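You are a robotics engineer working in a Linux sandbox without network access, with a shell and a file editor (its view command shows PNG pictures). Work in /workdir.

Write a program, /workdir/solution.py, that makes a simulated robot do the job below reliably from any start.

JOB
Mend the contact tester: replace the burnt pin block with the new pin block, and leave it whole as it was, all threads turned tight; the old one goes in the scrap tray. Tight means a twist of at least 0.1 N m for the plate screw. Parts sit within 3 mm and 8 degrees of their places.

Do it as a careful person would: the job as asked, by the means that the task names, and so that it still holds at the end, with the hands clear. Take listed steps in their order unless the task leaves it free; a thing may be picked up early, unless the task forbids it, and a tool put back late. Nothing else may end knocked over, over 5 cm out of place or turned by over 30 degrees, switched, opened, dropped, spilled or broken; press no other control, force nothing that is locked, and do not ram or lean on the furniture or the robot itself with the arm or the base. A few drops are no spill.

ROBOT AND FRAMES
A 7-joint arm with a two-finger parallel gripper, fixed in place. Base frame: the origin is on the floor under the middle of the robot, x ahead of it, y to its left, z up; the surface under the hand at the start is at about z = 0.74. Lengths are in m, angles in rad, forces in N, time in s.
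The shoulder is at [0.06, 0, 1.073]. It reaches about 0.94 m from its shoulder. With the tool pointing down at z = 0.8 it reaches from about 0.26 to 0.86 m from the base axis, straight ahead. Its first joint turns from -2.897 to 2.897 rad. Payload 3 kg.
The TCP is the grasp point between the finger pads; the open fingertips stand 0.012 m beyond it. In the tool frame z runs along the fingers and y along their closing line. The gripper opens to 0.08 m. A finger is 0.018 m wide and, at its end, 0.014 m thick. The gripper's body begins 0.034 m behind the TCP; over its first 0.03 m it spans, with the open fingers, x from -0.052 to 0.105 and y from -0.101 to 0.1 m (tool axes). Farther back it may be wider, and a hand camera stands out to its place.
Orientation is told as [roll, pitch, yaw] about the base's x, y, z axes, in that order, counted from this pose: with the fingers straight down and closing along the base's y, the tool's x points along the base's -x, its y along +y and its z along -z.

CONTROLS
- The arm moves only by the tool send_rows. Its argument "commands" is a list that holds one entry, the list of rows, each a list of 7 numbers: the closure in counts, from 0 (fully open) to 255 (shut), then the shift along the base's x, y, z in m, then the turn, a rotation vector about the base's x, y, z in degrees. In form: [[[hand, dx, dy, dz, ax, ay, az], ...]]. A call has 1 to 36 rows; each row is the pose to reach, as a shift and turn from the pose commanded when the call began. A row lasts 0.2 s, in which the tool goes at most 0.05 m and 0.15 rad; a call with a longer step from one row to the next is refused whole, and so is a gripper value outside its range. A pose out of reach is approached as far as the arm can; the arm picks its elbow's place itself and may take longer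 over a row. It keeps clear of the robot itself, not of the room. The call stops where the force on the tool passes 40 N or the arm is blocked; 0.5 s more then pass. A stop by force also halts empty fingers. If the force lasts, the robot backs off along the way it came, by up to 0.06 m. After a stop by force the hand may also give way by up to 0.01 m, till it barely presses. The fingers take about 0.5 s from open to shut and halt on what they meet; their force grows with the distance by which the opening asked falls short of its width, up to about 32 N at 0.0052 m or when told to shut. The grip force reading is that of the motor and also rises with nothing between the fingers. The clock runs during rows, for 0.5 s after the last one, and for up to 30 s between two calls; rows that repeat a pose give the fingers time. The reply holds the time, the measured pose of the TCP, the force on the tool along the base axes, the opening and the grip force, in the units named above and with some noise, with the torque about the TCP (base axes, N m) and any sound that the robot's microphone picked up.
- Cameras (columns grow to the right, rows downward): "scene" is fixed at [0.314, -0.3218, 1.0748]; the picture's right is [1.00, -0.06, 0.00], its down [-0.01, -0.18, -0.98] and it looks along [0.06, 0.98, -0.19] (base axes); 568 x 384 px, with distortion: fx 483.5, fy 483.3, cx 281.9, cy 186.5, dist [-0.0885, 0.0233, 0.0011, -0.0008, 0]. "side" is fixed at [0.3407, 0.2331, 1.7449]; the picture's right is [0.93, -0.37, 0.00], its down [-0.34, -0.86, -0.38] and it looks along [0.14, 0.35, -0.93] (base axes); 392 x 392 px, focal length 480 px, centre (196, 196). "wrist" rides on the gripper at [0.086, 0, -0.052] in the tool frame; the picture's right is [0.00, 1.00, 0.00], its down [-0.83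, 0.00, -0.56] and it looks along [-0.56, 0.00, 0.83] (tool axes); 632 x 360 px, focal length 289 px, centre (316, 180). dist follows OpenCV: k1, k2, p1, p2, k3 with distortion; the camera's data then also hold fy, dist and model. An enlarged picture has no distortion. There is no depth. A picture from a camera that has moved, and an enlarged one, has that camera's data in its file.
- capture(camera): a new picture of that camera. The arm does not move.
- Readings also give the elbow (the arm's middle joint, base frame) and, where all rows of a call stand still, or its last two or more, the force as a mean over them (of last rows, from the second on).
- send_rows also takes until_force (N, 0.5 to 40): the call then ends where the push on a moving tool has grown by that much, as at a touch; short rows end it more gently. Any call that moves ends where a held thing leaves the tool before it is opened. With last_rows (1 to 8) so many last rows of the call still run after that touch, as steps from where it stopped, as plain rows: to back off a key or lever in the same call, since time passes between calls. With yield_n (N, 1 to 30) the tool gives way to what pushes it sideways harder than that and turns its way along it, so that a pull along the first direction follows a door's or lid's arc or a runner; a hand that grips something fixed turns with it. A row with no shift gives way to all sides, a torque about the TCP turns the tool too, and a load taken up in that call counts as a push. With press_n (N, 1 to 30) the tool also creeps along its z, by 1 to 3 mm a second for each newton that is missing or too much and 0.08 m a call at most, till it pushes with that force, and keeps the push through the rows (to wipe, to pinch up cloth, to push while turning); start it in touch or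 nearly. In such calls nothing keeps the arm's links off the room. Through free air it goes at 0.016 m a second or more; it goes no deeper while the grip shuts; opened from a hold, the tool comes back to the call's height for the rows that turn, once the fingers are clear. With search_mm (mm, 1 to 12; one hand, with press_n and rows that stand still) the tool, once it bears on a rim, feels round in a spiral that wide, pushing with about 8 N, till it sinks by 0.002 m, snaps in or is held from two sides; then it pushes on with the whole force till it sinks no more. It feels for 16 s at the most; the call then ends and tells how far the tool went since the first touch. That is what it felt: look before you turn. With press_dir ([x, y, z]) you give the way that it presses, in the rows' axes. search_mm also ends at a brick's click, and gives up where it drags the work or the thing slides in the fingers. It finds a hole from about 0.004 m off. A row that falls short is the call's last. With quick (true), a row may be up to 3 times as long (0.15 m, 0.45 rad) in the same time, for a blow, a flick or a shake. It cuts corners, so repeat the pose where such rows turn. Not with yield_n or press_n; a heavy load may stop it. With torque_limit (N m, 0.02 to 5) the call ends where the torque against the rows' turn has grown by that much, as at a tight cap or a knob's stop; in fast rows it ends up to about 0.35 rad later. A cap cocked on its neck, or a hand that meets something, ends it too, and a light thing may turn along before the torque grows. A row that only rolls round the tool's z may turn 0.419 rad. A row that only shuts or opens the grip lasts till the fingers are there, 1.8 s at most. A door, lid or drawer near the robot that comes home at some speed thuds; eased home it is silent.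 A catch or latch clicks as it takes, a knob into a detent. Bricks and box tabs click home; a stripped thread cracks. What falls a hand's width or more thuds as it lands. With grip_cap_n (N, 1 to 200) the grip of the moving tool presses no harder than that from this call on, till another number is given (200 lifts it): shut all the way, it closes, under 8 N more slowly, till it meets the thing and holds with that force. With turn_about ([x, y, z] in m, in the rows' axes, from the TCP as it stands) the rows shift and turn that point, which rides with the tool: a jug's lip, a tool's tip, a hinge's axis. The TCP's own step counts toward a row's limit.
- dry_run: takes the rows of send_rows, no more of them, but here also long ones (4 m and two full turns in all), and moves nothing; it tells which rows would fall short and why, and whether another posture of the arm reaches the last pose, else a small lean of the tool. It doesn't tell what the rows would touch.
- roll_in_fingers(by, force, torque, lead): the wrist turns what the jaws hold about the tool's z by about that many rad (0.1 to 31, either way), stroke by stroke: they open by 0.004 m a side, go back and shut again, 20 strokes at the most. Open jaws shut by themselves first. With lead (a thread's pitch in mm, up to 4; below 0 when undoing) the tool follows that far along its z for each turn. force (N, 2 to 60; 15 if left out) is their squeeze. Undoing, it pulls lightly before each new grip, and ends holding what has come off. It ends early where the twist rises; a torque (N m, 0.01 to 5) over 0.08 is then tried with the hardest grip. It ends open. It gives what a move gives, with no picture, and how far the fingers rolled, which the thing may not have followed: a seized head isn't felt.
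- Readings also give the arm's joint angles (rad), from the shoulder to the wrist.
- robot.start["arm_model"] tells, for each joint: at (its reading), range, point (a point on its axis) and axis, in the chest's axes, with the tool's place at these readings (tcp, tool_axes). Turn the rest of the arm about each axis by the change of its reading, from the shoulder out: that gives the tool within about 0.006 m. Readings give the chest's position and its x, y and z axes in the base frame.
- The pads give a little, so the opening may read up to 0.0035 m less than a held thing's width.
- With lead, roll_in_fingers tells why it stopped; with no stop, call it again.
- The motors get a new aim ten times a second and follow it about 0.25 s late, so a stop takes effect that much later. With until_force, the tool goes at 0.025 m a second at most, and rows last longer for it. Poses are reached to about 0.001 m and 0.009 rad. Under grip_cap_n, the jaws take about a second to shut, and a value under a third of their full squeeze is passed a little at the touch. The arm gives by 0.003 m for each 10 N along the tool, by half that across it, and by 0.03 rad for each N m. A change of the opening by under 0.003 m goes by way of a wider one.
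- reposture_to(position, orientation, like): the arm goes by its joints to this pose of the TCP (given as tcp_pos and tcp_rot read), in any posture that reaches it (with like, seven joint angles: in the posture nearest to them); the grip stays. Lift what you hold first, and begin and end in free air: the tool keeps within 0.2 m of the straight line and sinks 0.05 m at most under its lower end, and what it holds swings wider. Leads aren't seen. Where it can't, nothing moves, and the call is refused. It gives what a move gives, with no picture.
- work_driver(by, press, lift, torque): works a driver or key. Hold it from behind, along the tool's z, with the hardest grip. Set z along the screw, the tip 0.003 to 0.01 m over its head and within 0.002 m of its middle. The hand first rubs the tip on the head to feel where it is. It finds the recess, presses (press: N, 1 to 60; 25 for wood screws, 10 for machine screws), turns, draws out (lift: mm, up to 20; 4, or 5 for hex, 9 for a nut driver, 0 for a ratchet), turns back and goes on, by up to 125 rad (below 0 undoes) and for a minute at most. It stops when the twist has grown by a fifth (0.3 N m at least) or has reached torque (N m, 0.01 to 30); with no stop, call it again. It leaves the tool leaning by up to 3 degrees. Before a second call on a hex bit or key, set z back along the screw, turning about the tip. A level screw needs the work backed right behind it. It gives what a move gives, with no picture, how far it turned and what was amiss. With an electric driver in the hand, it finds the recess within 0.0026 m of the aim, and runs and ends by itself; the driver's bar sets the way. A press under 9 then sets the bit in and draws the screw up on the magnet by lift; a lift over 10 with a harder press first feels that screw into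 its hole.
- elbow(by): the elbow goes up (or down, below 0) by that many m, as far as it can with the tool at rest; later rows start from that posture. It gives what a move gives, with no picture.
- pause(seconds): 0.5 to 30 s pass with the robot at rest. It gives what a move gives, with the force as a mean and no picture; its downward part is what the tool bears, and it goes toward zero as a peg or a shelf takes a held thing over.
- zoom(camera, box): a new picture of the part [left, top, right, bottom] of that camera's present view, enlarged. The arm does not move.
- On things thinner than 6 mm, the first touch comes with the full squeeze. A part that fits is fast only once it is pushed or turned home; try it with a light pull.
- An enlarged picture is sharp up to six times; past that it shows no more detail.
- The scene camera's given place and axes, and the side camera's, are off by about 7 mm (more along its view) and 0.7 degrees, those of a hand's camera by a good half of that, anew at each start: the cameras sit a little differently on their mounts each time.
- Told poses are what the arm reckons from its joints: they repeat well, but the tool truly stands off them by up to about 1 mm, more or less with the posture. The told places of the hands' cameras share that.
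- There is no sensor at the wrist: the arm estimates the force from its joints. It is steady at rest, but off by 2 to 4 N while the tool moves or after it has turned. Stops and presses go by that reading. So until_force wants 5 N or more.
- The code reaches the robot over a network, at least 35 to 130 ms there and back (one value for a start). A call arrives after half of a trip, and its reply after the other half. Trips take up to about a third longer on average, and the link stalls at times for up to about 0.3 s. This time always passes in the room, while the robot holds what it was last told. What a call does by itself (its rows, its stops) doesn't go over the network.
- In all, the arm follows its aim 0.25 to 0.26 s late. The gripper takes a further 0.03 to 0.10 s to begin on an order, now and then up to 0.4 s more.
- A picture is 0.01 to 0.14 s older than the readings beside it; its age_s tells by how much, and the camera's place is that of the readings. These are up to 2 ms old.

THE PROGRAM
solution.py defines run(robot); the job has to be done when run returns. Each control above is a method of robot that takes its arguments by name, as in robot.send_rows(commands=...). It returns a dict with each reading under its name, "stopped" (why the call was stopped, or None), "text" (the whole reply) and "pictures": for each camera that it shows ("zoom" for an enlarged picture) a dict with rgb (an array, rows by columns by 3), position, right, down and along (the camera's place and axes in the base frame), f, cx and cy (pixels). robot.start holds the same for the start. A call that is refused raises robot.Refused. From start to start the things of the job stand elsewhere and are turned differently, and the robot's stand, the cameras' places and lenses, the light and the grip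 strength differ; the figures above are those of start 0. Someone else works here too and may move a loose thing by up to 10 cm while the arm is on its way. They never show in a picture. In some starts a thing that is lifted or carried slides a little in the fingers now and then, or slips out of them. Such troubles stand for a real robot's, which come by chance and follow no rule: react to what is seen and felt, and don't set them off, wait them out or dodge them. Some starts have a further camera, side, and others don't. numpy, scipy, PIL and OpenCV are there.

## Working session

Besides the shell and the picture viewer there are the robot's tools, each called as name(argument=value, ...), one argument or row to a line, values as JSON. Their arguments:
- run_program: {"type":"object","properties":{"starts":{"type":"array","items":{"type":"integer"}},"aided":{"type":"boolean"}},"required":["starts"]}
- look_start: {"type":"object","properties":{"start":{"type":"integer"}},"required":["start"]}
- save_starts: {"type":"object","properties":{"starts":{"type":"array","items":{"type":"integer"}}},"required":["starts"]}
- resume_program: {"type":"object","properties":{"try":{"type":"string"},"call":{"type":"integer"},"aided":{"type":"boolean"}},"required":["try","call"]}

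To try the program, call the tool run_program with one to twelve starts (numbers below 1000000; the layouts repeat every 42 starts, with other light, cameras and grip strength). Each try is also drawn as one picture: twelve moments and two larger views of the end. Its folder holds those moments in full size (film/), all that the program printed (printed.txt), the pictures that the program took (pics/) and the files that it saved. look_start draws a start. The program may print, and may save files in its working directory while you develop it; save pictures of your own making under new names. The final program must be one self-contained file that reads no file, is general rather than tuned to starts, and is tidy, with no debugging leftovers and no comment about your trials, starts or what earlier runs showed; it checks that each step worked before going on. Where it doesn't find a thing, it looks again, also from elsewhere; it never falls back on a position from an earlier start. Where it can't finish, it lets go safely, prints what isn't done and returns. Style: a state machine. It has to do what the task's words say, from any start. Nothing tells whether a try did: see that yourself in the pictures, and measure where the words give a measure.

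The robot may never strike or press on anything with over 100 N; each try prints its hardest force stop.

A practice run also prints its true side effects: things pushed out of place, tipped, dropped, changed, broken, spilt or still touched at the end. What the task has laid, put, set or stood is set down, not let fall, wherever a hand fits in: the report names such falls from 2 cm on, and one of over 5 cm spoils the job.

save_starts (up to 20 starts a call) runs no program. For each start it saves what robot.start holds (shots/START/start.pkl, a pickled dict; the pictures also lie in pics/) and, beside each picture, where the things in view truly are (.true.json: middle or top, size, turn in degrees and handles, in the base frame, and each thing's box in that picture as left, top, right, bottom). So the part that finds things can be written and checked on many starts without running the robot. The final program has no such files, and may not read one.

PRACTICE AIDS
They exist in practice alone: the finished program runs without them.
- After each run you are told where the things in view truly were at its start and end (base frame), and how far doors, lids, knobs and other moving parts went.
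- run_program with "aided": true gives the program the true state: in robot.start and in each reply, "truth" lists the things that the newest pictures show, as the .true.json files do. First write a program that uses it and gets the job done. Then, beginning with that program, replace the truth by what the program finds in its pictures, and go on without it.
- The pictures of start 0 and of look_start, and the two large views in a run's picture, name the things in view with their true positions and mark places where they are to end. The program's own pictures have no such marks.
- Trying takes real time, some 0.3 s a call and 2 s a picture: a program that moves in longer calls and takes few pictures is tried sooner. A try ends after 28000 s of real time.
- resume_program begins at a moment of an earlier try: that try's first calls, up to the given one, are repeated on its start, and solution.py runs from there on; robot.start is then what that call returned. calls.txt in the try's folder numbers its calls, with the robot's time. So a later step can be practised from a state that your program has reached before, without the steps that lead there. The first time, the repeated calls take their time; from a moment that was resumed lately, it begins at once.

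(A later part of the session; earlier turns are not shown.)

run_program(
  starts=[74,75,76,77,78,79,80,81,84,85,86,87],
)

```text
start 74: the program ran to its end; ended at 830 s after 402 calls; force stops 0; side effects: none; picture: runs/038_start74/film.png
truly, at the start (base frame, m): new pin block middle [0.331, 0.639, 0.758], turned 16.0 degrees; keeper plate middle [0.585, 0.578, 0.8], turned -45.0 degrees; brass spacer middle [0.534, 0.629, 0.811], turned -45.0 degrees; nest plate middle [0.585, 0.578, 0.831], turned -45.0 degrees; plate screw middle [0.534, 0.629, 0.822], turned -45.0 degrees; plate screw middle [0.636, 0.527, 0.822], turned -45.0 degrees; burnt pin block middle [0.601, 0.561, 0.798], turned -45.0 degrees; scrap tray top [0.684, 0.394, 0.744], turned -49.0 degrees; scrap tray middle [0.684, 0.394, 0.752], turned -49.0 degrees; electric cross screwdriver middle [0.777, 0.483, 0.899], turned -45.0 degrees
truly, at the end (base frame, m): new pin block middle [0.601, 0.561, 0.798], turned 135.0 degrees; keeper plate middle [0.585, 0.578, 0.8], turned -45.0 degrees; brass spacer middle [0.534, 0.629, 0.811], turned -90.0 degrees; nest plate middle [0.585, 0.578, 0.83], turned -45.0 degrees; plate screw middle [0.534, 0.629, 0.822], turned -173.0 degrees; plate screw middle [0.636, 0.527, 0.822], turned 77.0 degrees; burnt pin block middle [0.682, 0.392, 0.762], turned -139.0 degrees; scrap tray top [0.684, 0.394, 0.744], turned -49.0 degrees; electric cross screwdriver middle [0.779, 0.483, 0.899], turned -44.0 degrees; way bar (green end pushed in: it drives in; red: o middle [0.775, 0.48, 0.848], slid to 0.005 (shut -0.005, open 0.005); scrap tray middle [0.684, 0.394, 0.752], turned -49.0 degrees; electric cross screwdriver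 shaft middle [0.778, 0.484, 0.795], turned to 4419.8 degrees (shut 0.0, open 360.0); cross screwdriver middle [0.838, 0.423, 0.841], turned -45.0 degrees; screw stand middle [0.468, 0.737, 0.749], turned -45.0 degrees
truly, parts that move: way bar (green end pushed in: it drives in; red: o slides from -5 (shut) to 5 (open) mm: 5 at the start, -5 to 5 on the way, 5 at the end; electric cross screwdriver shaft turns from 0 (shut) to 360 (open) degrees: 0 at the start, 0 to 10352.9 on the way, 4419.8 at the end
The contact tester is mended.
sim 830 real 879 cpu 41 pics 87

start 75: the program ran to its end; ended at 759 s after 361 calls; force stops 2, the hardest at 40 N; side effects: none; picture: runs/038_start75/film.png
truly, at the start (base frame, m): new pin block middle [0.368, 0.468, 0.758], turned 79.0 degrees; keeper plate middle [0.514, 0.507, 0.8], turned -45.0 degrees; brass spacer middle [0.463, 0.558, 0.811], turned -45.0 degrees; nest plate middle [0.514, 0.507, 0.831], turned -45.0 degrees; plate screw middle [0.463, 0.558, 0.822], turned -45.0 degrees; plate screw middle [0.565, 0.456, 0.822], turned -45.0 degrees; burnt pin block middle [0.53, 0.491, 0.798], turned -45.0 degrees; scrap tray top [0.613, 0.323, 0.744], turned -49.0 degrees; electric cross screwdriver middle [0.706, 0.413, 0.899], turned -45.0 degrees
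truly, at the end (base frame, m): new pin block middle [0.53, 0.491, 0.798], turned 135.0 degrees; keeper plate middle [0.514, 0.508, 0.8], turned -45.0 degrees; brass spacer middle [0.463, 0.559, 0.811], turned -44.0 degrees; nest plate middle [0.514, 0.508, 0.83], turned -45.0 degrees; plate screw middle [0.463, 0.558, 0.822], turned 31.0 degrees; plate screw middle [0.565, 0.456, 0.822], turned -85.0 degrees; burnt pin block middle [0.613, 0.323, 0.762], turned -139.0 degrees; scrap tray top [0.613, 0.323, 0.744], turned -49.0 degrees; electric cross screwdriver middle [0.704, 0.414, 0.899], turned -51.0 degrees; way bar (green end pushed in: it drives in; red: o middle [0.701, 0.411, 0.848], slid to 0.005 (shut -0.005, open 0.005); scrap tray middle [0.613, 0.323, 0.752], turned -49.0 degrees; leaflet middle [0.593, 0.683, 0.873], turned -46.0 degrees; cross screwdriver middle [0.768, 0.353, 0.841], turned -45.0 degrees; screw stand middle [0.397, 0.666, 0.749], turned -45.0 degrees
truly, parts that move: way bar (green end pushed in: it drives in; red: o slides from -5 (shut) to 5 (open) mm: 5 at the start, -5 to 5 on the way, 5 at the end; electric cross screwdriver shaft turns from 0 (shut) to 360 (open) degrees: 0 at the start, 0 to 9301.9 on the way, 3433.2 at the end
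The contact tester is mended.
sim 759 real 829 cpu 49 pics 85

start 76: the program ran to its end; ended at 732 s after 344 calls; force stops 1, the hardest at 40 N; side effects: none; picture: runs/038_start76/film.png
truly, at the start (base frame, m): new pin block middle [0.525, 0.616, 0.758], turned 144.0 degrees; keeper plate middle [0.443, 0.578, 0.8], turned -45.0 degrees; brass spacer middle [0.392, 0.629, 0.811], turned -45.0 degrees; nest plate middle [0.443, 0.578, 0.831], turned -45.0 degrees; plate screw middle [0.392, 0.629, 0.822], turned -45.0 degrees; plate screw middle [0.494, 0.527, 0.822], turned -45.0 degrees; burnt pin block middle [0.46, 0.561, 0.798], turned -45.0 degrees; scrap tray top [0.419, 0.448, 0.744], turned 111.0 degrees
truly, at the end (base frame, m): new pin block middle [0.46, 0.561, 0.798], turned 135.0 degrees; keeper plate middle [0.443, 0.578, 0.8], turned -45.0 degrees; brass spacer middle [0.393, 0.629, 0.811], turned -45.0 degrees; nest plate middle [0.443, 0.578, 0.83], turned -45.0 degrees; plate screw middle [0.392, 0.629, 0.822], turned -85.0 degrees; plate screw middle [0.494, 0.527, 0.822], turned 174.0 degrees; burnt pin block middle [0.421, 0.449, 0.762], turned -131.0 degrees; scrap tray top [0.419, 0.448, 0.744], turned 111.0 degrees; electric cross screwdriver middle [0.633, 0.484, 0.899], turned -45.0 degrees; scrap tray middle [0.419, 0.448, 0.752], turned 111.0 degrees; way bar (green end pushed in: it drives in; red: o middle [0.631, 0.481, 0.848], slid to 0.005 (shut -0.005, open 0.005); electric cross screwdriver shaft middle [0.636, 0.484, 0.795], turned to 2443.7 degrees (shut 0.0, open 360.0); cross screwdriver middle [0.697, 0.423, 0.841], turned -45.0 degrees; screw stand middle [0.327, 0.737, 0.749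], turned -45.0 degrees
truly, parts that move: way bar (green end pushed in: it drives in; red: o slides from -5 (shut) to 5 (open) mm: 5 at the start, -5 to 5 on the way, 5 at the end; electric cross screwdriver shaft turns from 0 (shut) to 360 (open) degrees: 0 at the start, 0 to 8746.7 on the way, 2443.7 at the end
The contact tester is mended.
sim 732 real 779 cpu 43 pics 79

start 77: the program ran to its end; ended at 798 s after 375 calls; force stops 0; side effects: none; picture: runs/038_start77/film.png
truly, at the start (base frame, m): new pin block middle [0.134, 0.5, 0.758], turned 177.0 degrees; keeper plate middle [0.443, 0.507, 0.8], turned -45.0 degrees; brass spacer middle [0.392, 0.558, 0.811], turned -45.0 degrees; nest plate middle [0.443, 0.507, 0.831], turned -45.0 degrees; burnt pin block middle [0.46, 0.49, 0.798], turned -45.0 degrees; scrap tray top [0.542, 0.323, 0.744], turned -49.0 degrees; scrap tray middle [0.542, 0.323, 0.752], turned -49.0 degrees; cross screwdriver middle [0.697, 0.352, 0.841], turned -45.0 degrees
truly, at the end (base frame, m): new pin block middle [0.46, 0.491, 0.798], turned 136.0 degrees; keeper plate middle [0.443, 0.507, 0.8], turned -45.0 degrees; brass spacer middle [0.393, 0.558, 0.811], turned -45.0 degrees; nest plate middle [0.443, 0.507, 0.83], turned -45.0 degrees; plate screw middle [0.392, 0.558, 0.822], turned -140.0 degrees; plate screw middle [0.494, 0.456, 0.822], turned -141.0 degrees; burnt pin block middle [0.543, 0.323, 0.762], turned -139.0 degrees; scrap tray top [0.542, 0.323, 0.744], turned -49.0 degrees; electric cross screwdriver middle [0.637, 0.416, 0.899], turned -44.0 degrees; way bar (green end pushed in: it drives in; red: o middle [0.633, 0.411, 0.849], slid to 0.005 (shut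 -0.005, open 0.005); scrap tray middle [0.542, 0.323, 0.752], turned -49.0 degrees; cross screwdriver middle [0.697, 0.352, 0.841], turned -45.0 degrees; screw stand middle [0.327, 0.666, 0.749], turned -45.0 degrees
truly, parts that move: way bar (green end pushed in: it drives in; red: o slides from -5 (shut) to 5 (open) mm: 5 at the start, -5 to 5 on the way, 5 at the end; electric cross screwdriver shaft turns from 0 (shut) to 360 (open) degrees: 0 at the start, 0 to 9740.9 on the way, 3337 at the end
The contact tester is mended.
sim 798 real 874 cpu 47 pics 89

start 78: the program ran to its end; ended at 728 s after 340 calls; force stops 0; side effects: none; picture: runs/038_start78/film.png
truly, at the start (base frame, m): new pin block middle [0.409, 0.505, 0.758], turned -108.0 degrees; keeper plate middle [0.514, 0.507, 0.8], turned -45.0 degrees; brass spacer middle [0.463, 0.558, 0.811], turned -45.0 degrees; nest plate middle [0.514, 0.507, 0.831], turned -45.0 degrees; plate screw middle [0.463, 0.558, 0.822], turned -45.0 degrees; scrap tray top [0.613, 0.323, 0.744], turned -49.0 degrees; scrap tray middle [0.613, 0.323, 0.752], turned -49.0 degrees
truly, at the end (base frame, m): new pin block middle [0.531, 0.491, 0.798], turned -44.0 degrees; keeper plate middle [0.514, 0.506, 0.8], turned -45.0 degrees; brass spacer middle [0.463, 0.558, 0.811], turned -45.0 degrees; nest plate middle [0.515, 0.507, 0.83], turned -45.0 degrees; plate screw middle [0.463, 0.558, 0.822], turned 137.0 degrees; plate screw middle [0.565, 0.456, 0.822], turned 44.0 degrees; burnt pin block middle [0.614, 0.324, 0.762], turned -139.0 degrees; scrap tray top [0.613, 0.323, 0.744], turned -49.0 degrees; electric cross screwdriver middle [0.707, 0.412, 0.899],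 turned -50.0 degrees; way bar (green end pushed in: it drives in; red: o middle [0.703, 0.409, 0.848], slid to 0.005 (shut -0.005, open 0.005); scrap tray middle [0.613, 0.323, 0.752], turned -49.0 degrees; electric cross screwdriver shaft middle [0.707, 0.413, 0.795], turned to 4410.9 degrees (shut 0.0, open 360.0); cross screwdriver middle [0.768, 0.352, 0.841], turned -45.0 degrees; screw stand middle [0.397, 0.666, 0.749], turned -45.0 degrees
truly, parts that move: way bar (green end pushed in: it drives in; red: o slides from -5 (shut) to 5 (open) mm: 5 at the start, -5 to 5 on the way, 5 at the end; electric cross screwdriver shaft turns from 0 (shut) to 360 (open) degrees: 0 at the start, 0 to 10587 on the way, 4410.9 at the end
The contact tester is mended.
sim 728 real 758 cpu 43 pics 79

start 79: the program ran to its end; ended at 795 s after 365 calls; force stops 3, the hardest at 40 N; side effects: none; picture: runs/038_start79/film.png
truly, at the start (base frame, m): new pin block middle [0.346, 0.375, 0.758], turned -100.0 degrees; keeper plate middle [0.514, 0.436, 0.8], turned -45.0 degrees; brass spacer middle [0.463, 0.487, 0.811], turned -45.0 degrees; nest plate middle [0.514, 0.436, 0.831], turned -45.0 degrees; plate screw middle [0.463, 0.487, 0.822], turned -45.0 degrees; burnt pin block middle [0.531, 0.42, 0.798], turned -45.0 degrees; scrap tray top [0.613, 0.253, 0.744], turned -49.0 degrees; screw stand middle [0.397, 0.596, 0.749], turned -45.0 degrees; leaflet middle [0.586, 0.611, 0.873], turned -48.0 degrees
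truly, at the end (base frame, m): new pin block middle [0.53, 0.42, 0.798], turned -45.0 degrees; keeper plate middle [0.514, 0.436, 0.8], turned -45.0 degrees; brass spacer middle [0.463, 0.487, 0.811], turned -45.0 degrees; nest plate middle [0.514, 0.437, 0.83], turned -45.0 degrees; plate screw middle [0.463, 0.487, 0.822], turned 59.0 degrees; plate screw middle [0.565, 0.386, 0.822], turned 145.0 degrees; burnt pin block middle [0.614, 0.253, 0.762], turned -139.0 degrees; scrap tray top [0.613, 0.253, 0.744], turned -49.0 degrees; electric cross screwdriver middle [0.706, 0.34, 0.899], turned -53.0 degrees; way bar (green end pushed in: it drives in; red: o middle [0.703, 0.338, 0.848], slid to 0.005 (shut -0.005, open 0.005); scrap tray middle [0.613, 0.253, 0.752], turned -49.0 degrees; leaflet middle [0.586, 0.611, 0.873], turned -48.0 degrees; electric cross screwdriver shaft middle [0.707, 0.343, 0.795], turned to 3156.1 degrees (shut 0.0, open 360.0); cross screwdriver middle [0.768, 0.282, 0.841], turned -45.0 degrees; screw stand middle [0.397, 0.596, 0.749], turned -45.0 degrees
truly, parts that move: way bar (green end pushed in: it drives in; red: o slides from -5 (shut) to 5 (open) mm: 5 at the start, -5 to 5 on the way, 5 at the end; electric cross screwdriver shaft turns from 0 (shut) to 360 (open) degrees: 0 at the start, 0 to 8793.8 on the way, 3156.1 at the end
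The contact tester is mended.
sim 794 real 848 cpu 60 pics 93

start 80: the program ran to its end; ended at 1073 s after 470 calls; force stops 0; side effects: none; picture: runs/038_start80/film.png
truly, at the start (base frame, m): new pin block middle [0.944, 0.076, 0.758], turned 93.0 degrees; keeper plate middle [0.822, 0.145, 0.8], turned -90.0 degrees; brass spacer middle [0.822, 0.217, 0.811], turned -90.0 degrees; nest plate middle [0.822, 0.145, 0.831], turned -90.0 degrees; plate screw middle [0.822, 0.217, 0.822], turned -90.0 degrees; burnt pin block middle [0.822, 0.122, 0.798], turned -90.0 degrees; scrap tray top [0.762, -0.055, 0.744], turned -94.0 degrees; scrap tray middle [0.762, -0.055, 0.752], turned -94.0 degrees
truly, at the end (base frame, m): new pin block middle [0.822, 0.122, 0.798], turned 90.0 degrees; keeper plate middle [0.822, 0.146, 0.8], turned -90.0 degrees; brass spacer middle [0.822, 0.217, 0.811], turned -90.0 degrees; nest plate middle [0.822, 0.145, 0.83], turned -90.0 degrees; plate screw middle [0.822, 0.217, 0.822], turned -126.0 degrees; plate screw middle [0.822, 0.073, 0.822], turned -134.0 degrees; burnt pin block middle [0.764, -0.055, 0.762], turned 176.0 degrees; scrap tray top [0.762, -0.055, 0.744], turned -94.0 degrees; electric cross screwdriver middle [0.889, -0.058, 0.899], turned -89.0 degrees; way bar (green end pushed in: it drives in; red: o middle [0.886, -0.058, 0.848], slid to 0.005 (shut -0.005, open 0.005); scrap tray middle [0.762, -0.055, 0.752], turned -94.0 degrees; electric cross screwdriver shaft middle [0.892, -0.058, 0.795], turned to 1813.0 degrees (shut 0.0, open 360.0); cross screwdriver middle [0.892, -0.144, 0.841], turned -90.0 degrees; screw stand middle [0.852, 0.34, 0.749], turned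 -90.0 degrees
truly, parts that move: way bar (green end pushed in: it drives in; red: o slides from -5 (shut) to 5 (open) mm: 5 at the start, -5 to 5 on the way, 5 at the end; electric cross screwdriver shaft turns from 0 (shut) to 360 (open) degrees: 0 at the start, 0 to 8832.6 on the way, 1813 at the end
Trying to fit the new pin block, the keeper plate, the spacers and the nest plate: there is no way to handle the new pin block as it is.
Trying to fit the new pin block, the keeper plate, the spacers and the nest plate: there is no way to handle the new pin block as it is.
The contact tester is mended.
sim 1073 real 1257 cpu 121 pics 99

start 81: the program ran to its end; ended at 856 s after 406 calls; force stops 0; side effects: none; picture: runs/038_start81/film.png
truly, at the start (base frame, m): new pin block middle [0.5, 0.549, 0.758], turned 113.0 degrees; keeper plate middle [0.585, 0.578, 0.8], turned -45.0 degrees; brass spacer middle [0.534, 0.629, 0.811], turned -45.0 degrees; nest plate middle [0.585, 0.578, 0.831], turned -45.0 degrees; plate screw middle [0.636, 0.527, 0.822], turned -45.0 degrees; burnt pin block middle [0.601, 0.561, 0.798], turned -45.0 degrees; scrap tray top [0.674, 0.435, 0.744], turned -134.0 degrees
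truly, at the end (base frame, m): new pin block middle [0.601, 0.561, 0.798], turned 135.0 degrees; keeper plate middle [0.584, 0.578, 0.8], turned -45.0 degrees; brass spacer middle [0.534, 0.629, 0.811], turned -45.0 degrees; brass spacer middle [0.635, 0.527, 0.811], turned -44.0 degrees; nest plate middle [0.585, 0.578, 0.83], turned -45.0 degrees; plate screw middle [0.534, 0.629, 0.822], turned 101.0 degrees; plate screw middle [0.636, 0.527, 0.822], turned -42.0 degrees; burnt pin block middle [0.674, 0.435, 0.762], turned 166.0 degrees; scrap tray top [0.674, 0.435, 0.744], turned -134.0 degrees; electric cross screwdriver middle [0.778, 0.487, 0.899], turned -44.0 degrees; way bar (green end pushed in: it drives in; red: o middle [0.774, 0.482, 0.849], slid to 0.005 (shut -0.005, open 0.005); scrap tray middle [0.674, 0.435, 0.752], turned -134.0 degrees; cross screwdriver middle [0.838, 0.423, 0.841], turned -45.0 degrees; screw stand middle [0.468, 0.737, 0.749], turned -45.0 degrees
truly, parts that move: way bar (green end pushed in: it drives in; red: o slides from -5 (shut) to 5 (open) mm: 5 at the start, -5 to 5 on the way, 5 at the end; electric cross screwdriver shaft turns from 0 (shut) to 360 (open) degrees: 0 at the start, 0 to 10911.9 on the way, 3344.6 at the end
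The contact tester is mended.
sim 856 real 890 cpu 44 pics 87

start 84: the program ran to its end; ended at 797 s after 376 calls; force stops 1, the hardest at 40 N; side effects: none; picture: runs/038_start84/film.png
truly, at the start (base frame, m): new pin block middle [0.287, 0.607, 0.758], turned 144.0 degrees; keeper plate middle [0.514, 0.578, 0.8], turned -45.0 degrees; brass spacer middle [0.463, 0.629, 0.811], turned -45.0 degrees; brass spacer middle [0.565, 0.527, 0.811], turned -45.0 degrees; nest plate middle [0.514, 0.578, 0.831], turned -45.0 degrees; plate screw middle [0.463, 0.629, 0.822], turned -45.0 degrees; plate screw middle [0.565, 0.527, 0.822], turned -45.0 degrees; burnt pin block middle [0.531, 0.561, 0.798], turned -45.0 degrees; scrap tray top [0.613, 0.394, 0.744], turned -49.0 degrees
truly, at the end (base frame, m): new pin block middle [0.531, 0.561, 0.798], turned 135.0 degrees; keeper plate middle [0.514, 0.578, 0.8], turned -45.0 degrees; brass spacer middle [0.463, 0.629, 0.811], turned -46.0 degrees; brass spacer middle [0.565, 0.527, 0.811], turned -45.0 degrees; nest plate middle [0.514, 0.579, 0.83], turned -45.0 degrees; plate screw middle [0.463, 0.629, 0.822], turned -151.0 degrees; plate screw middle [0.565, 0.527, 0.822], turned 153.0 degrees; burnt pin block middle [0.614, 0.395, 0.762], turned -139.0 degrees; scrap tray top [0.613, 0.394, 0.744], turned -49.0 degrees; electric cross screwdriver middle [0.707, 0.483, 0.899], turned -37.0 degrees; way bar (green end pushed in: it drives in; red: o middle [0.704, 0.479, 0.848], slid to 0.005 (shut -0.005, open 0.005); scrap tray middle [0.613, 0.394, 0.752], turned -49.0 degrees; electric cross screwdriver shaft middle [0.707, 0.484, 0.795], turned to 3194.5 degrees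 (shut 0.0, open 360.0); cross screwdriver middle [0.768, 0.423, 0.841], turned -45.0 degrees; screw stand middle [0.397, 0.737, 0.749], turned -45.0 degrees
truly, parts that move: way bar (green end pushed in: it drives in; red: o slides from -5 (shut) to 5 (open) mm: 5 at the start, -5 to 5 on the way, 5 at the end; electric cross screwdriver shaft turns from 0 (shut) to 360 (open) degrees: 0 at the start, 0 to 9384.1 on the way, 3194.5 at the end
The contact tester is mended.
sim 797 real 817 cpu 36 pics 83

start 85: the program ran to its end; ended at 801 s after 385 calls; force stops 2, the hardest at 40 N; side effects: none; picture: runs/038_start85/film.png
truly, at the start (base frame, m): new pin block middle [0.348, 0.459, 0.758], turned -174.0 degrees; keeper plate middle [0.585, 0.507, 0.8], turned -45.0 degrees; brass spacer middle [0.534, 0.558, 0.811], turned -45.0 degrees; brass spacer middle [0.636, 0.456, 0.811], turned -45.0 degrees; nest plate middle [0.585, 0.507, 0.831], turned -45.0 degrees; burnt pin block middle [0.601, 0.49, 0.798], turned -45.0 degrees; scrap tray top [0.684, 0.323, 0.744], turned -49.0 degrees
truly, at the end (base frame, m): new pin block middle [0.601, 0.49, 0.798], turned -46.0 degrees; keeper plate middle [0.585, 0.507, 0.8], turned -45.0 degrees; brass spacer middle [0.534, 0.558, 0.811], turned -45.0 degrees; brass spacer middle [0.635, 0.457, 0.811], turned -45.0 degrees; nest plate middle [0.585, 0.507, 0.83], turned -45.0 degrees; plate screw middle [0.534, 0.558, 0.822], turned 142.0 degrees; plate screw middle [0.636, 0.456, 0.822], turned 89.0 degrees; burnt pin block middle [0.685, 0.324, 0.762], turned -139.0 degrees; scrap tray top [0.684, 0.323, 0.744], turned -49.0 degrees; electric cross screwdriver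 middle [0.778, 0.411, 0.899], turned -38.0 degrees; way bar (green end pushed in: it drives in; red: o middle [0.775, 0.408, 0.848], slid to 0.005 (shut -0.005, open 0.005); scrap tray middle [0.684, 0.323, 0.752], turned -49.0 degrees; electric cross screwdriver shaft middle [0.777, 0.413, 0.795], turned to 2590.1 degrees (shut 0.0, open 360.0); cross screwdriver middle [0.838, 0.352, 0.841], turned -45.0 degrees; screw stand middle [0.468, 0.666, 0.749], turned -45.0 degrees
truly, parts that move: way bar (green end pushed in: it drives in; red: o slides from -5 (shut) to 5 (open) mm: 5 at the start, -5 to 5 on the way, 5 at the end; electric cross screwdriver shaft turns from 0 (shut) to 360 (open) degrees: 0 at the start, 0 to 8889.6 on the way, 2590.1 at the end
The contact tester is mended.
sim 801 real 840 cpu 47 pics 91

start 86: the program ran to its end; ended at 875 s after 414 calls; force stops 1, the hardest at 40 N; side effects: none; picture: runs/038_start86/film.png
truly, at the start (base frame, m): new pin block middle [0.378, 0.622, 0.758], turned -88.0 degrees; keeper plate middle [0.549, 0.613, 0.8], turned -45.0 degrees; brass spacer middle [0.498, 0.664, 0.811], turned -45.0 degrees; nest plate middle [0.549, 0.613, 0.831], turned -45.0 degrees; plate screw middle [0.498, 0.664, 0.822], turned -45.0 degrees; burnt pin block middle [0.566, 0.597, 0.798], turned -45.0 degrees; scrap tray top [0.648, 0.429, 0.744], turned -49.0 degrees
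truly, at the end (base frame, m): new pin block middle [0.565, 0.597, 0.798], turned -45.0 degrees; keeper plate middle [0.549, 0.614, 0.8], turned -45.0 degrees; brass spacer middle [0.498, 0.665, 0.811], turned -47.0 degrees; nest plate middle [0.549, 0.614, 0.83], turned -45.0 degrees; plate screw middle [0.498, 0.664, 0.822], turned -145.0 degrees; plate screw middle [0.6, 0.562, 0.822], turned -144.0 degrees; burnt pin block middle [0.649, 0.43, 0.762], turned -139.0 degrees; scrap tray top [0.648, 0.43, 0.744], turned -49.0 degrees; electric cross screwdriver middle [0.742, 0.516, 0.899], turned -44.0 degrees; way bar (green end pushed in: it drives in; red: o middle [0.738, 0.514, 0.848], slid to 0.005 (shut -0.005, open 0.005); scrap tray middle [0.648, 0.43, 0.752], turned -49.0 degrees; electric cross screwdriver shaft middle [0.742, 0.519, 0.795], turned to 1499.5 degrees (shut 0.0, open 360.0); cross screwdriver middle [0.803, 0.459, 0.841], turned -45.0 degrees; screw stand middle [0.432, 0.772, 0.749], turned -45.0 degrees
truly, parts that move: way bar (green end pushed in: it drives in; red: o slides from -5 (shut) to 5 (open) mm: 5 at the start, -5 to 5 on the way, 5 at the end; electric cross screwdriver shaft turns from 0 (shut) to 360 (open) degrees: 0 at the start, 0 to 7973.8 on the way, 1499.5 at the end
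The contact tester is mended.
sim 875 real 890 cpu 45 pics 93

start 87: the program ran to its end; ended at 728 s after 361 calls; force stops 2, the hardest at 40 N; side effects: none; picture: runs/038_start87/film.png
truly, at the start (base frame, m): new pin block middle [0.302, 0.466, 0.758], turned -41.0 degrees; keeper plate middle [0.479, 0.542, 0.8], turned -45.0 degrees; brass spacer middle [0.428, 0.593, 0.811], turned -45.0 degrees; nest plate middle [0.479, 0.542, 0.831], turned -45.0 degrees; plate screw middle [0.428, 0.593, 0.822], turned -45.0 degrees; plate screw middle [0.53, 0.491, 0.822], turned -45.0 degrees; burnt pin block middle [0.495, 0.526, 0.798], turned -45.0 degrees; scrap tray top [0.404, 0.453, 0.744], turned 22.0 degrees; scrap tray middle [0.404, 0.453, 0.752], turned 22.0 degrees
truly, at the end (base frame, m): new pin block middle [0.496, 0.526, 0.798], turned -45.0 degrees; keeper plate middle [0.479, 0.542, 0.8], turned -45.0 degrees; brass spacer middle [0.428, 0.593, 0.811], turned -44.0 degrees; nest plate middle [0.478, 0.542, 0.83], turned -45.0 degrees; plate screw middle [0.428, 0.593, 0.822], turned -112.0 degrees; plate screw middle [0.53, 0.491, 0.822], turned 136.0 degrees; burnt pin block middle [0.404, 0.453, 0.762], turned -98.0 degrees; scrap tray top [0.404, 0.453, 0.744], turned 23.0 degrees; scrap tray middle [0.404, 0.453, 0.752], turned 23.0 degrees; electric cross screwdriver middle [0.67, 0.447, 0.899], turned -45.0 degrees; way bar (green end pushed in: it drives in; red: o middle [0.667, 0.444, 0.848], slid to 0.005 (shut -0.005, open 0.005); electric cross screwdriver shaft middle [0.671, 0.449, 0.795], turned to 3417.1 degrees (shut 0.0, open 360.0); cross screwdriver middle [0.732, 0.388, 0.841],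 turned -45.0 degrees; screw stand middle [0.362, 0.701, 0.749], turned -45.0 degrees
truly, parts that move: way bar (green end pushed in: it drives in; red: o slides from -5 (shut) to 5 (open) mm: 5 at the start, -5 to 5 on the way, 5 at the end; electric cross screwdriver shaft turns from 0 (shut) to 360 (open) degrees: 0 at the start, 0 to 9421.5 on the way, 3417.1 at the end
The contact tester is mended.
sim 728 real 800 cpu 44 pics 87
```

```bash
cd /workdir && wc -l src/*.py && cat build.sh && cat src/00_head.py src/10_shape.py src/20_hand.py
```

```text
   127 src/00_head.py
   137 src/10_shape.py
   170 src/20_hand.py
   251 src/30_view.py
   155 src/40_things.py
   236 src/50_scene.py
   156 src/60_pilot.py
   181 src/65_lookout.py
   138 src/70_handler.py
   262 src/80_driver.py
   313 src/90_job.py
  2126 total
#!/bin/bash
cd /workdir; cat src/*.py > solution.py; [ "$1" = final ] || cat dev/wrap.py $1 >> solution.py
cd /tmp && python -c "exec(open('/workdir/solution.py').read())" && echo built
"""Mend the contact tester: swap its burnt pin block for the new one.

The job runs as a state machine (class Job). Things are located by fitting their edges in
the wrist camera's pictures. A pose is a 4 x 4 matrix in the base frame, lengths are in m.
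"""
from collections import namedtuple
from contextlib import suppress
from enum import Enum
from functools import cached_property, lru_cache
from itertools import islice, product

import cv2
import numpy as np
from scipy.spatial.transform import Rotation

DEG = np.pi / 180
MM = 0.001
TABLE = 0.74
SHOULDER = np.array([0.06, 0.0, 1.073])
REACH, WIDEST = 0.94, 0.08


class Setback(Exception):
    """A step did not have the result it should have."""


class Awkward(Setback):
    """A thing lies, or sits in the fingers, so that the hand cannot bring it to its place."""

    def __init__(self, thing):
        super().__init__(f"there is no way to handle the {thing.name} as it is")
        self.thing = thing


# ---------------------------------------------------------------- poses

def shift(x=0.0, y=0.0, z=0.0):
    pose = np.eye(4)
    pose[:3, 3] = x, y, z
    return pose


def turn(x=0.0, y=0.0, z=0.0):
    pose = np.eye(4)
    pose[:3, :3] = cv2.Rodrigues(np.array([x, y, z], float))[0]
    return pose


def flat(x, y, z, yaw):
    return shift(x, y, z) @ turn(z=yaw)


def nudge(six):
    return shift(*six[:3]) @ turn(*six[3:6])


def inv(pose):
    back = np.eye(4)
    back[:3, :3] = pose[:3, :3].T
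    back[:3, 3] = -pose[:3, :3].T @ pose[:3, 3]
    return back


def apply(pose, points):
    return np.asarray(points, float) @ pose[:3, :3].T + pose[:3, 3]


def place_of(pose):
    return pose[:3, 3].copy()


def moved_to(pose, place):
    return shift(*(place - place_of(pose))) @ pose


def raised(pose, height):
    return shift(z=height) @ pose


def swung(pose, about, yaw):
    return flat(*about, yaw) @ shift(*-about) @ pose


def rotvec(pose):
    return Rotation.from_matrix(pose[:3, :3]).as_rotvec()


def yaw_of(pose):
    """The turn about the vertical that remains once the pose's lean is taken out."""
    return np.arctan2(pose[1, 0] - pose[0, 1], pose[0, 0] + pose[1, 1])


def tilt_of(pose):
    return np.arccos(np.clip(pose[2, 2], -1, 1))


def bearing_of(place):
    return np.arctan2(place[1] - SHOULDER[1], place[0] - SHOULDER[0])


def wrap(angle, period=2 * np.pi):
    return (angle + period / 2) % period - period / 2


def norm(vectors):
    return np.linalg.norm(vectors, axis=-1)


def unit(vectors):
    return vectors / (norm(vectors)[..., None] + 1e-12)


def spread(span, step):
    """Evenly spaced values from -span to span, with zero among them."""
    count = int(np.ceil(span / step - 1e-9))
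    return np.linspace(-span, span, 2 * count + 1) if count else np.zeros(1)


def grid(span_x, span_y, step):
    return np.array(list(product(spread(span_x, step), spread(span_y, step), [0.0])))


def cube(middle, span):
    """The corners of a squat box round a place."""
    return middle + np.array(list(product((-span, span), repeat=3))) * [1, 1, 0.5]


# ---------------------------------------------------------------- shapes

class Shape:
    """A rigid thing, given in mm.

    boxes: (x0, x1, y0, y1, z0, z1), then the radii of the level and the upright edges, if any;
    rods: upright (x, y, radius, z0, z1);
    rings: rims of holes (x, y, radius, z, +1 if seen from above or -1 if from below);
    lines: level edges (x0, y0, x1, y1, z, +1 or -1 likewise), with a wall's face to their right;
    bulk: boxes (x0, x1, y0, y1, z0, z1) that take up room but show no edges.
    """

    def __init__(self, boxes=(), rods=(), rings=(), lines=(), bulk=(), step=2.5):
        self.boxes = np.array([(*box, 0, 0)[:8] for box in boxes], float).reshape(-1, 8) * MM
        self.rods = np.array(rods, float).reshape(-1, 5) * MM
        self.solids = np.vstack([self.boxes[:, :6], np.array(bulk, float).reshape(-1, 6) * MM])
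        self.step = step * MM
        self.hulls = np.array([*self.solids, *[(x - r, x + r, y - r, y + r, z0, z1)
                                               for x, y, r, z0, z1 in self.rods]])
        self.low, self.high = self.hulls[:, 0::2].min(0), self.hulls[:, 1::2].max(0)
        self.middle, self.radius = (self.low + self.high) / 2, norm(self.high - self.low) / 2
        self.corners = np.array(list(product(*zip(self.low, self.high))))
        rings = np.array(rings, float).reshape(-1, 5) * [MM, MM, MM, MM, 1]
        lines = np.array(lines, float).reshape(-1, 6) * [MM, MM, MM, MM, MM, 1]
        self.holes = np.unique(rings[:, :2], axis=0)
        self.rims = np.array([*self._box_rims(), *self._round_rims(rings),
                               *self._line_rims(lines)]).reshape(-1, 13)
        self._flanks = np.array([(x, y, z, side * radius) for x, y, radius, z0, z1 in self.rods
                                 for z in self._along(z0, z1) for side in (1, -1)]).reshape(-1, 4)

    # A rim sample is its place, its direction, the normals of its two faces and its radius.

    def _along(self, start, end):
        count = max(2, int(np.linalg.norm(end - start) / self.step))
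        return np.linspace(start, end, count + 2)[1:-1]

    def _box_rims(self):
        axes = np.eye(3)
        for box, a in product(self.boxes, range(3)):
            radius, corner = box[6:] if a < 2 else box[:5:-1]
            ends = box[:6].reshape(3, 2) + np.outer(np.where(axes[a], corner, radius), [1, -1])
            b, c = (a + 1) % 3, (a + 2) % 3
            for along, i, j in product(self._along(*ends[a]), (0, 1), (0, 1)):
                point = axes[a] * along + axes[b] * ends[b, i] + axes[c] * ends[c, j]
                yield [*point, *axes[a], *axes[b] * (2 * i - 1), *axes[c] * (2 * j - 1), radius]

    def _round_rims(self, rings):
        circles = [(*ring, 0) for ring in rings]
        for x, y, radius, z0, z1 in self.rods:
            circles += [(x, y, radius, z0, -1, 1), (x, y, radius, z1, 1, 1)]
        for x, y, radius, z, facing, outer in circles:
            count = max(16, int(2 * np.pi * radius / self.step))
            for angle in np.arange(count) * 2 * np.pi / count:
                c, s = np.cos(angle), np.sin(angle)
                yield [x + radius * c, y + radius * s, z, -s, c, 0,
                       0, 0, facing, c * outer, s * outer, 0, 0]

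    def _line_rims(self, lines):
        for x0, y0, x1, y1, z, facing in lines:
            c, s = unit(np.array([x1 - x0, y1 - y0]))
            for point in self._along(np.array([x0, y0, z]), np.array([x1, y1, z])):
                yield [*point, c, s, 0, 0, 0, facing, s, -c, 0, 0]

    def edges(self, eye):
        """The points and directions of the edges that face the eye."""
        point, tangent, one, two, radius = np.split(self.rims, [3, 6, 9, 12], axis=1)
        sight = unit(eye - point)
        sees_one, sees_two = (sight * one).sum(1) > 0.02, (sight * two).sum(1) > 0.02
        inner = sees_one & sees_two
        outward = unit(np.cross(tangent, sight))
        outward *= np.sign((outward * (one + two)).sum(1))[:, None]
        outward[inner] = unit(one + two)[inner]
        sharp = (sees_one | sees_two) & ~(inner & (radius[:, 0] > 1.5 * MM))
        toward = (eye - self._flanks[:, :3]) * [1, 1, 0]
        size = self._flanks[:, 3:]
        near = np.clip(np.abs(size) / (norm(toward)[:, None] + 1e-9), 0, 1)
        across = np.cross([0, 0, 1.0], unit(toward)) * np.sqrt(1 - near ** 2)
        flank = self._flanks[:, :3] + size * across + np.abs(size) * near * unit(toward)
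        flank = flank[near[:, 0] < 1]
        return (np.vstack([(point + radius * outward)[sharp], flank]),
                np.vstack([tangent[sharp], np.tile([0, 0, 1.0], (len(flank), 1))]))

    def hides(self, eye, points, grow):
        """Which of the points lie behind this shape, seen from the eye."""
        ray = eye - points
        ray = np.where(np.abs(ray) < 1e-9, 1e-9, ray)

        def crosses(low, high):
            one, two = (low - points) / ray, (high - points) / ray
            enter, leave = np.minimum(one, two).max(1), np.maximum(one, two).min(1)
            return (enter < leave) & (leave > 0) & (enter < 1)

        hidden = np.zeros(len(points), bool)
        if not crosses(self.low - grow, self.high + grow).any():
            return hidden
        for box in self.boxes:
            margin = grow - 0.45 * box[7]
            hidden |= crosses(box[0:6:2] - margin, box[1:6:2] + margin)
        for x, y, radius, z0, z1 in self.rods:
            offset = points[:, :2] - [x, y]
            a, b = (ray[:, :2] ** 2).sum(1), (ray[:, :2] * offset).sum(1)
            square = b * b - a * ((offset ** 2).sum(1) - (radius + grow) ** 2)
            root = np.sqrt(np.maximum(square, 0))
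            ends = (np.array([[z0 - grow], [z1 + grow]]) - points[:, 2]) / ray[:, 2]
            enter = np.maximum((-b - root) / a, ends.min(0))
            leave = np.minimum((-b + root) / a, ends.max(0))
            hidden |= (square > 0) & (enter < leave) & (leave > 0) & (enter < 1)
        return hidden

    def distance(self, points):
        """How far each point is from the shape; zero or less inside it."""
        nearest = np.full(len(points), np.inf)
        for box in self.solids:
            outside = np.maximum(box[0::2] - points, points - box[1::2])
            nearest = np.minimum(nearest, norm(np.maximum(outside, 0)) + np.minimum(outside.max(1), 0))
        for x, y, radius, z0, z1 in self.rods:
            outside = np.column_stack([norm(points[:, :2] - [x, y]) - radius,
                                       np.maximum(z0 - points[:, 2], points[:, 2] - z1)])
            nearest = np.minimum(nearest, norm(np.maximum(outside, 0)) + np.minimum(outside.max(1), 0))
        return nearest

    @lru_cache(maxsize=None)
    def skin(self, spacing):
        """Points spread over the shape's surface."""
        def ticks(low, high):
            return np.linspace(low, high, int(np.ceil((high - low) / spacing)) + 1)

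        points = []
        for box in self.solids:
            grid = np.array(list(product(*[ticks(*ends) for ends in box.reshape(3, 2)])))
            points += list(grid[((grid == box[0::2]) | (grid == box[1::2])).any(1)])
        for x, y, radius, z0, z1 in self.rods:
            points += [(x + radius * np.cos(arc / radius), y + radius * np.sin(arc / radius), z)
                       for arc, z in product(ticks(0, 2 * np.pi * radius), ticks(z0, z1))]
        return np.array(points)


# ---------------------------------------------------------------- the hand and its reach

DOWN = np.diag([-1.0, 1.0, -1.0, 1.0])
CAMERA_PITCH = 34.22 * DEG
CAMERA_PLACE = np.array([0.0864, 0.0, -0.0517])
CAMERA = shift(*CAMERA_PLACE) @ turn(y=-CAMERA_PITCH) @ turn(z=90 * DEG)
PALM = Shape(rods=[(0, 0, 46, -150, -105)],
             bulk=[(-20, 20, -102, 102, -60, -35), (-28, 28, -102, 102, -105, -60), (-31, 31, -86, 0, -141, -105),
                   (-8, 8, 0, 100, -122, -105), (-52, -28, -16, 16, -81, -47), (76, 112, -14, 14, -84, -47),
                   (28, 90, -6, 6, -100, -68)])
WRIST = Shape(rods=[(0, 0, 55, -280, -150)])


@lru_cache(maxsize=None)
def fingers(opening_mm, room=0):
    inner = opening_mm / 2
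    return Shape([(-half - room, half + room, *sorted([side * inner, side * (inner + thick + room)]), z0, z1)
                  for half, thick, z0, z1 in [(9, 14, -6, 12), (10, 21, -18, -6), (11, 27, -35, -18)]
                  for side in (1, -1)], step=50)


@lru_cache(maxsize=None)
def hand_spheres(opening_mm, room):
    """The hand as points in the tool frame, each with the room that it needs round it."""
    parts = [(fingers(opening_mm, room).skin(5 * MM), 0.0),
             (PALM.skin(10 * MM), 3.5 * MM), (WRIST.skin(20 * MM), 12 * MM)]
    return (np.vstack([points for points, _ in parts]),
            np.concatenate([np.full(len(points), need) for points, need in parts]))


def hand_pose(place, yaw, tilt=0.0):
    """Fingers down, camera behind as seen along the yaw; a tilt points the fingers ahead."""
    return flat(*place, yaw) @ turn(y=-tilt) @ DOWN


def camera_pose(place, yaw, pitch):
    """The hand pose that puts the camera at a place, looking ahead by pitch from straight down."""
    return hand_pose(place, yaw, pitch - CAMERA_PITCH) @ shift(*-CAMERA_PLACE)


def hand_yaw(pose):
    """The hand's yaw, counted the way round that the last joint can turn."""
    middle = bearing_of(place_of(pose)) + 45 * DEG
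    return middle + wrap(yaw_of(pose @ DOWN) - middle)


def in_reach(pose, spare=0.0):
    shoulder = apply(inv(pose), SHOULDER) + [0, 0, 0.207]
    stretch = np.hypot(norm(shoulder[:2]) - 0.088, shoulder[2])
    twist = hand_yaw(pose) - bearing_of(place_of(pose))
    return 0.24 < stretch < 0.7175 - spare and -100 * DEG < twist < 190 * DEG


def drawn_in(pose, distance):
    bearing = bearing_of(place_of(pose))
    return shift(-distance * np.cos(bearing), -distance * np.sin(bearing)) @ pose


def between(start, end, fractions):
    """Poses on the straight way from one hand pose to another."""
    def split(pose):
        yaw = hand_yaw(pose)
        return np.array([*place_of(pose), yaw, *rotvec(turn(z=-yaw) @ pose @ DOWN)])

    first, last = split(start), split(end)
    return [flat(*mix[:4]) @ turn(*mix[4:]) @ DOWN for mix in first + np.outer(fractions, last - first)]


def steps_between(start, end, stride, swing):
    middle = between(start, end, [0.5])[0]
    angle = norm(rotvec(inv(start) @ middle)) + norm(rotvec(inv(middle) @ end))
    return max(1, int(np.ceil(max(norm(place_of(end) - place_of(start)) / stride, angle / swing))))


class Arm:
    """Moves the arm, keeps its latest readings and carries the held thing's pose along."""

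    ROW_TIME, MOST_ROWS = 0.2, 36
    RISE, SINK, CREEP = 0.025, 0.015, 0.004

    def __init__(self, robot):
        self.robot = robot
        self.held, self.hold = None, None
        self.bias = self.lag = np.eye(4)
        self.read(robot.start)
        self.gap = self.opening

    def read(self, reply):
        turned = Rotation.from_euler("xyz", reply["tcp_rot"]).as_rotvec()
        self.told = shift(*reply["tcp_pos"]) @ turn(*turned) @ DOWN
        self.force = np.array(reply["ft_force"], float)
        self.twist = reply["wrist_torque"][2]
        self.opening, self.clock = reply["opening"], reply["time_s"]
        self.stopped = reply.get("stopped")
        self.reckon(self.bias @ self.told)

    def reckon(self, pose):
        """Takes this as the hand's pose, and counts later readings from it."""
        self.pose, self.bias = pose, pose @ inv(self.told)
        if self.held:
            self.held.pose = pose @ self.hold

    @property
    def aim(self):
        """The pose that the motors were last given; the hand lags a little behind it."""
        return self.pose @ self.lag

    def miss(self, pose):
        """How far the hand is from a pose; a turn counts as it would 0.1 m from the fingers."""
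        return norm(place_of(pose) - place_of(self.pose)) + 0.1 * norm(rotvec(inv(pose) @ self.pose))

    def send(self, poses, **options):
        """Runs through the poses, one to a row. Tells whether nothing stopped it."""
        closure = round(255 * (1 - np.clip(self.gap / WIDEST, 0, 1)))
        for first in range(0, len(poses), self.MOST_ROWS):
            some, aim = poses[first:first + self.MOST_ROWS], self.aim
            rows = [[closure, *(place_of(pose) - place_of(aim)).tolist(), *(rotvec(pose @ inv(aim)) / DEG).tolist()]
                    for pose in some]
            self.read(self.robot.send_rows(commands=[rows], **options))
            arrived = not self.stopped and "press_n" not in options and self.miss(some[-1]) < 1.6 * MM
            self.lag = inv(self.pose) @ between(self.pose, some[-1], [0.75 * arrived])[0]
            if self.held and self.opening < self.gap + 1.5 * MM:
                lost, self.held = self.held, None
                lost.lose()
                self.grip(self.gap + 7 * MM)
                raise Setback(f"the {lost.name} is no longer in the fingers")
            if self.stopped:
                return False
        return True

    def follow(self, waypoints, speed):
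        """Goes through free air from waypoint to waypoint, starting and ending each leg gently."""
        poses = [self.aim]
        for end in waypoints:
            count = steps_between(poses[-1], end, speed * self.ROW_TIME, 0.12)
            pace = np.cumsum([0.5] + [1] * (count - 1) + [0.4, 0.1])
            poses += between(poses[-1], end, pace / pace[-1])
        if not self.send(poses[1:]) or self.miss(waypoints[-1]) > 8 * MM:
            raise Setback(f"the hand did not arrive ({self.stopped or 'it fell short'})")

    def settle(self, pose):
        """Takes up a pose close by with care."""
        for _ in range(2):
            if self.miss(pose) > 1.3 * MM:
                self.follow([pose], 0.03)

    def feel(self, end, force=10, creep=4 * MM):
        """Goes slowly to a pose, slower still at the end, or as far as a firm touch."""
        rest, rising = self.force, end[2, 3] > self.pose[2, 3] + 5 * MM
        for _ in range(6):
            before, way = self.miss(end), norm(place_of(end) - place_of(self.pose))
            poses = [self.aim]
            brake = between(self.pose, end, [1 - creep / max(way, creep, 1e-9)])[0]
            for stop, speed in [(brake, self.RISE if rising else self.SINK), (end, self.CREEP)]:
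                count = steps_between(poses[-1], stop, speed * self.ROW_TIME, 0.1)
                poses += between(poses[-1], stop, np.arange(1, count + 1) / count)
            if self.send(poses[1:], until_force=force):
                return True
            if norm(self.force - rest) > 0.8 * force or before - self.miss(end) < 0.2 * MM:
                break
        return False

    def grip(self, gap):
        self.gap = gap
        self.send([self.aim] * 2)

    def press(self, force, rows):
        return self.send([self.aim] * rows, press_n=force, press_dir=[0, 0, -1])
```

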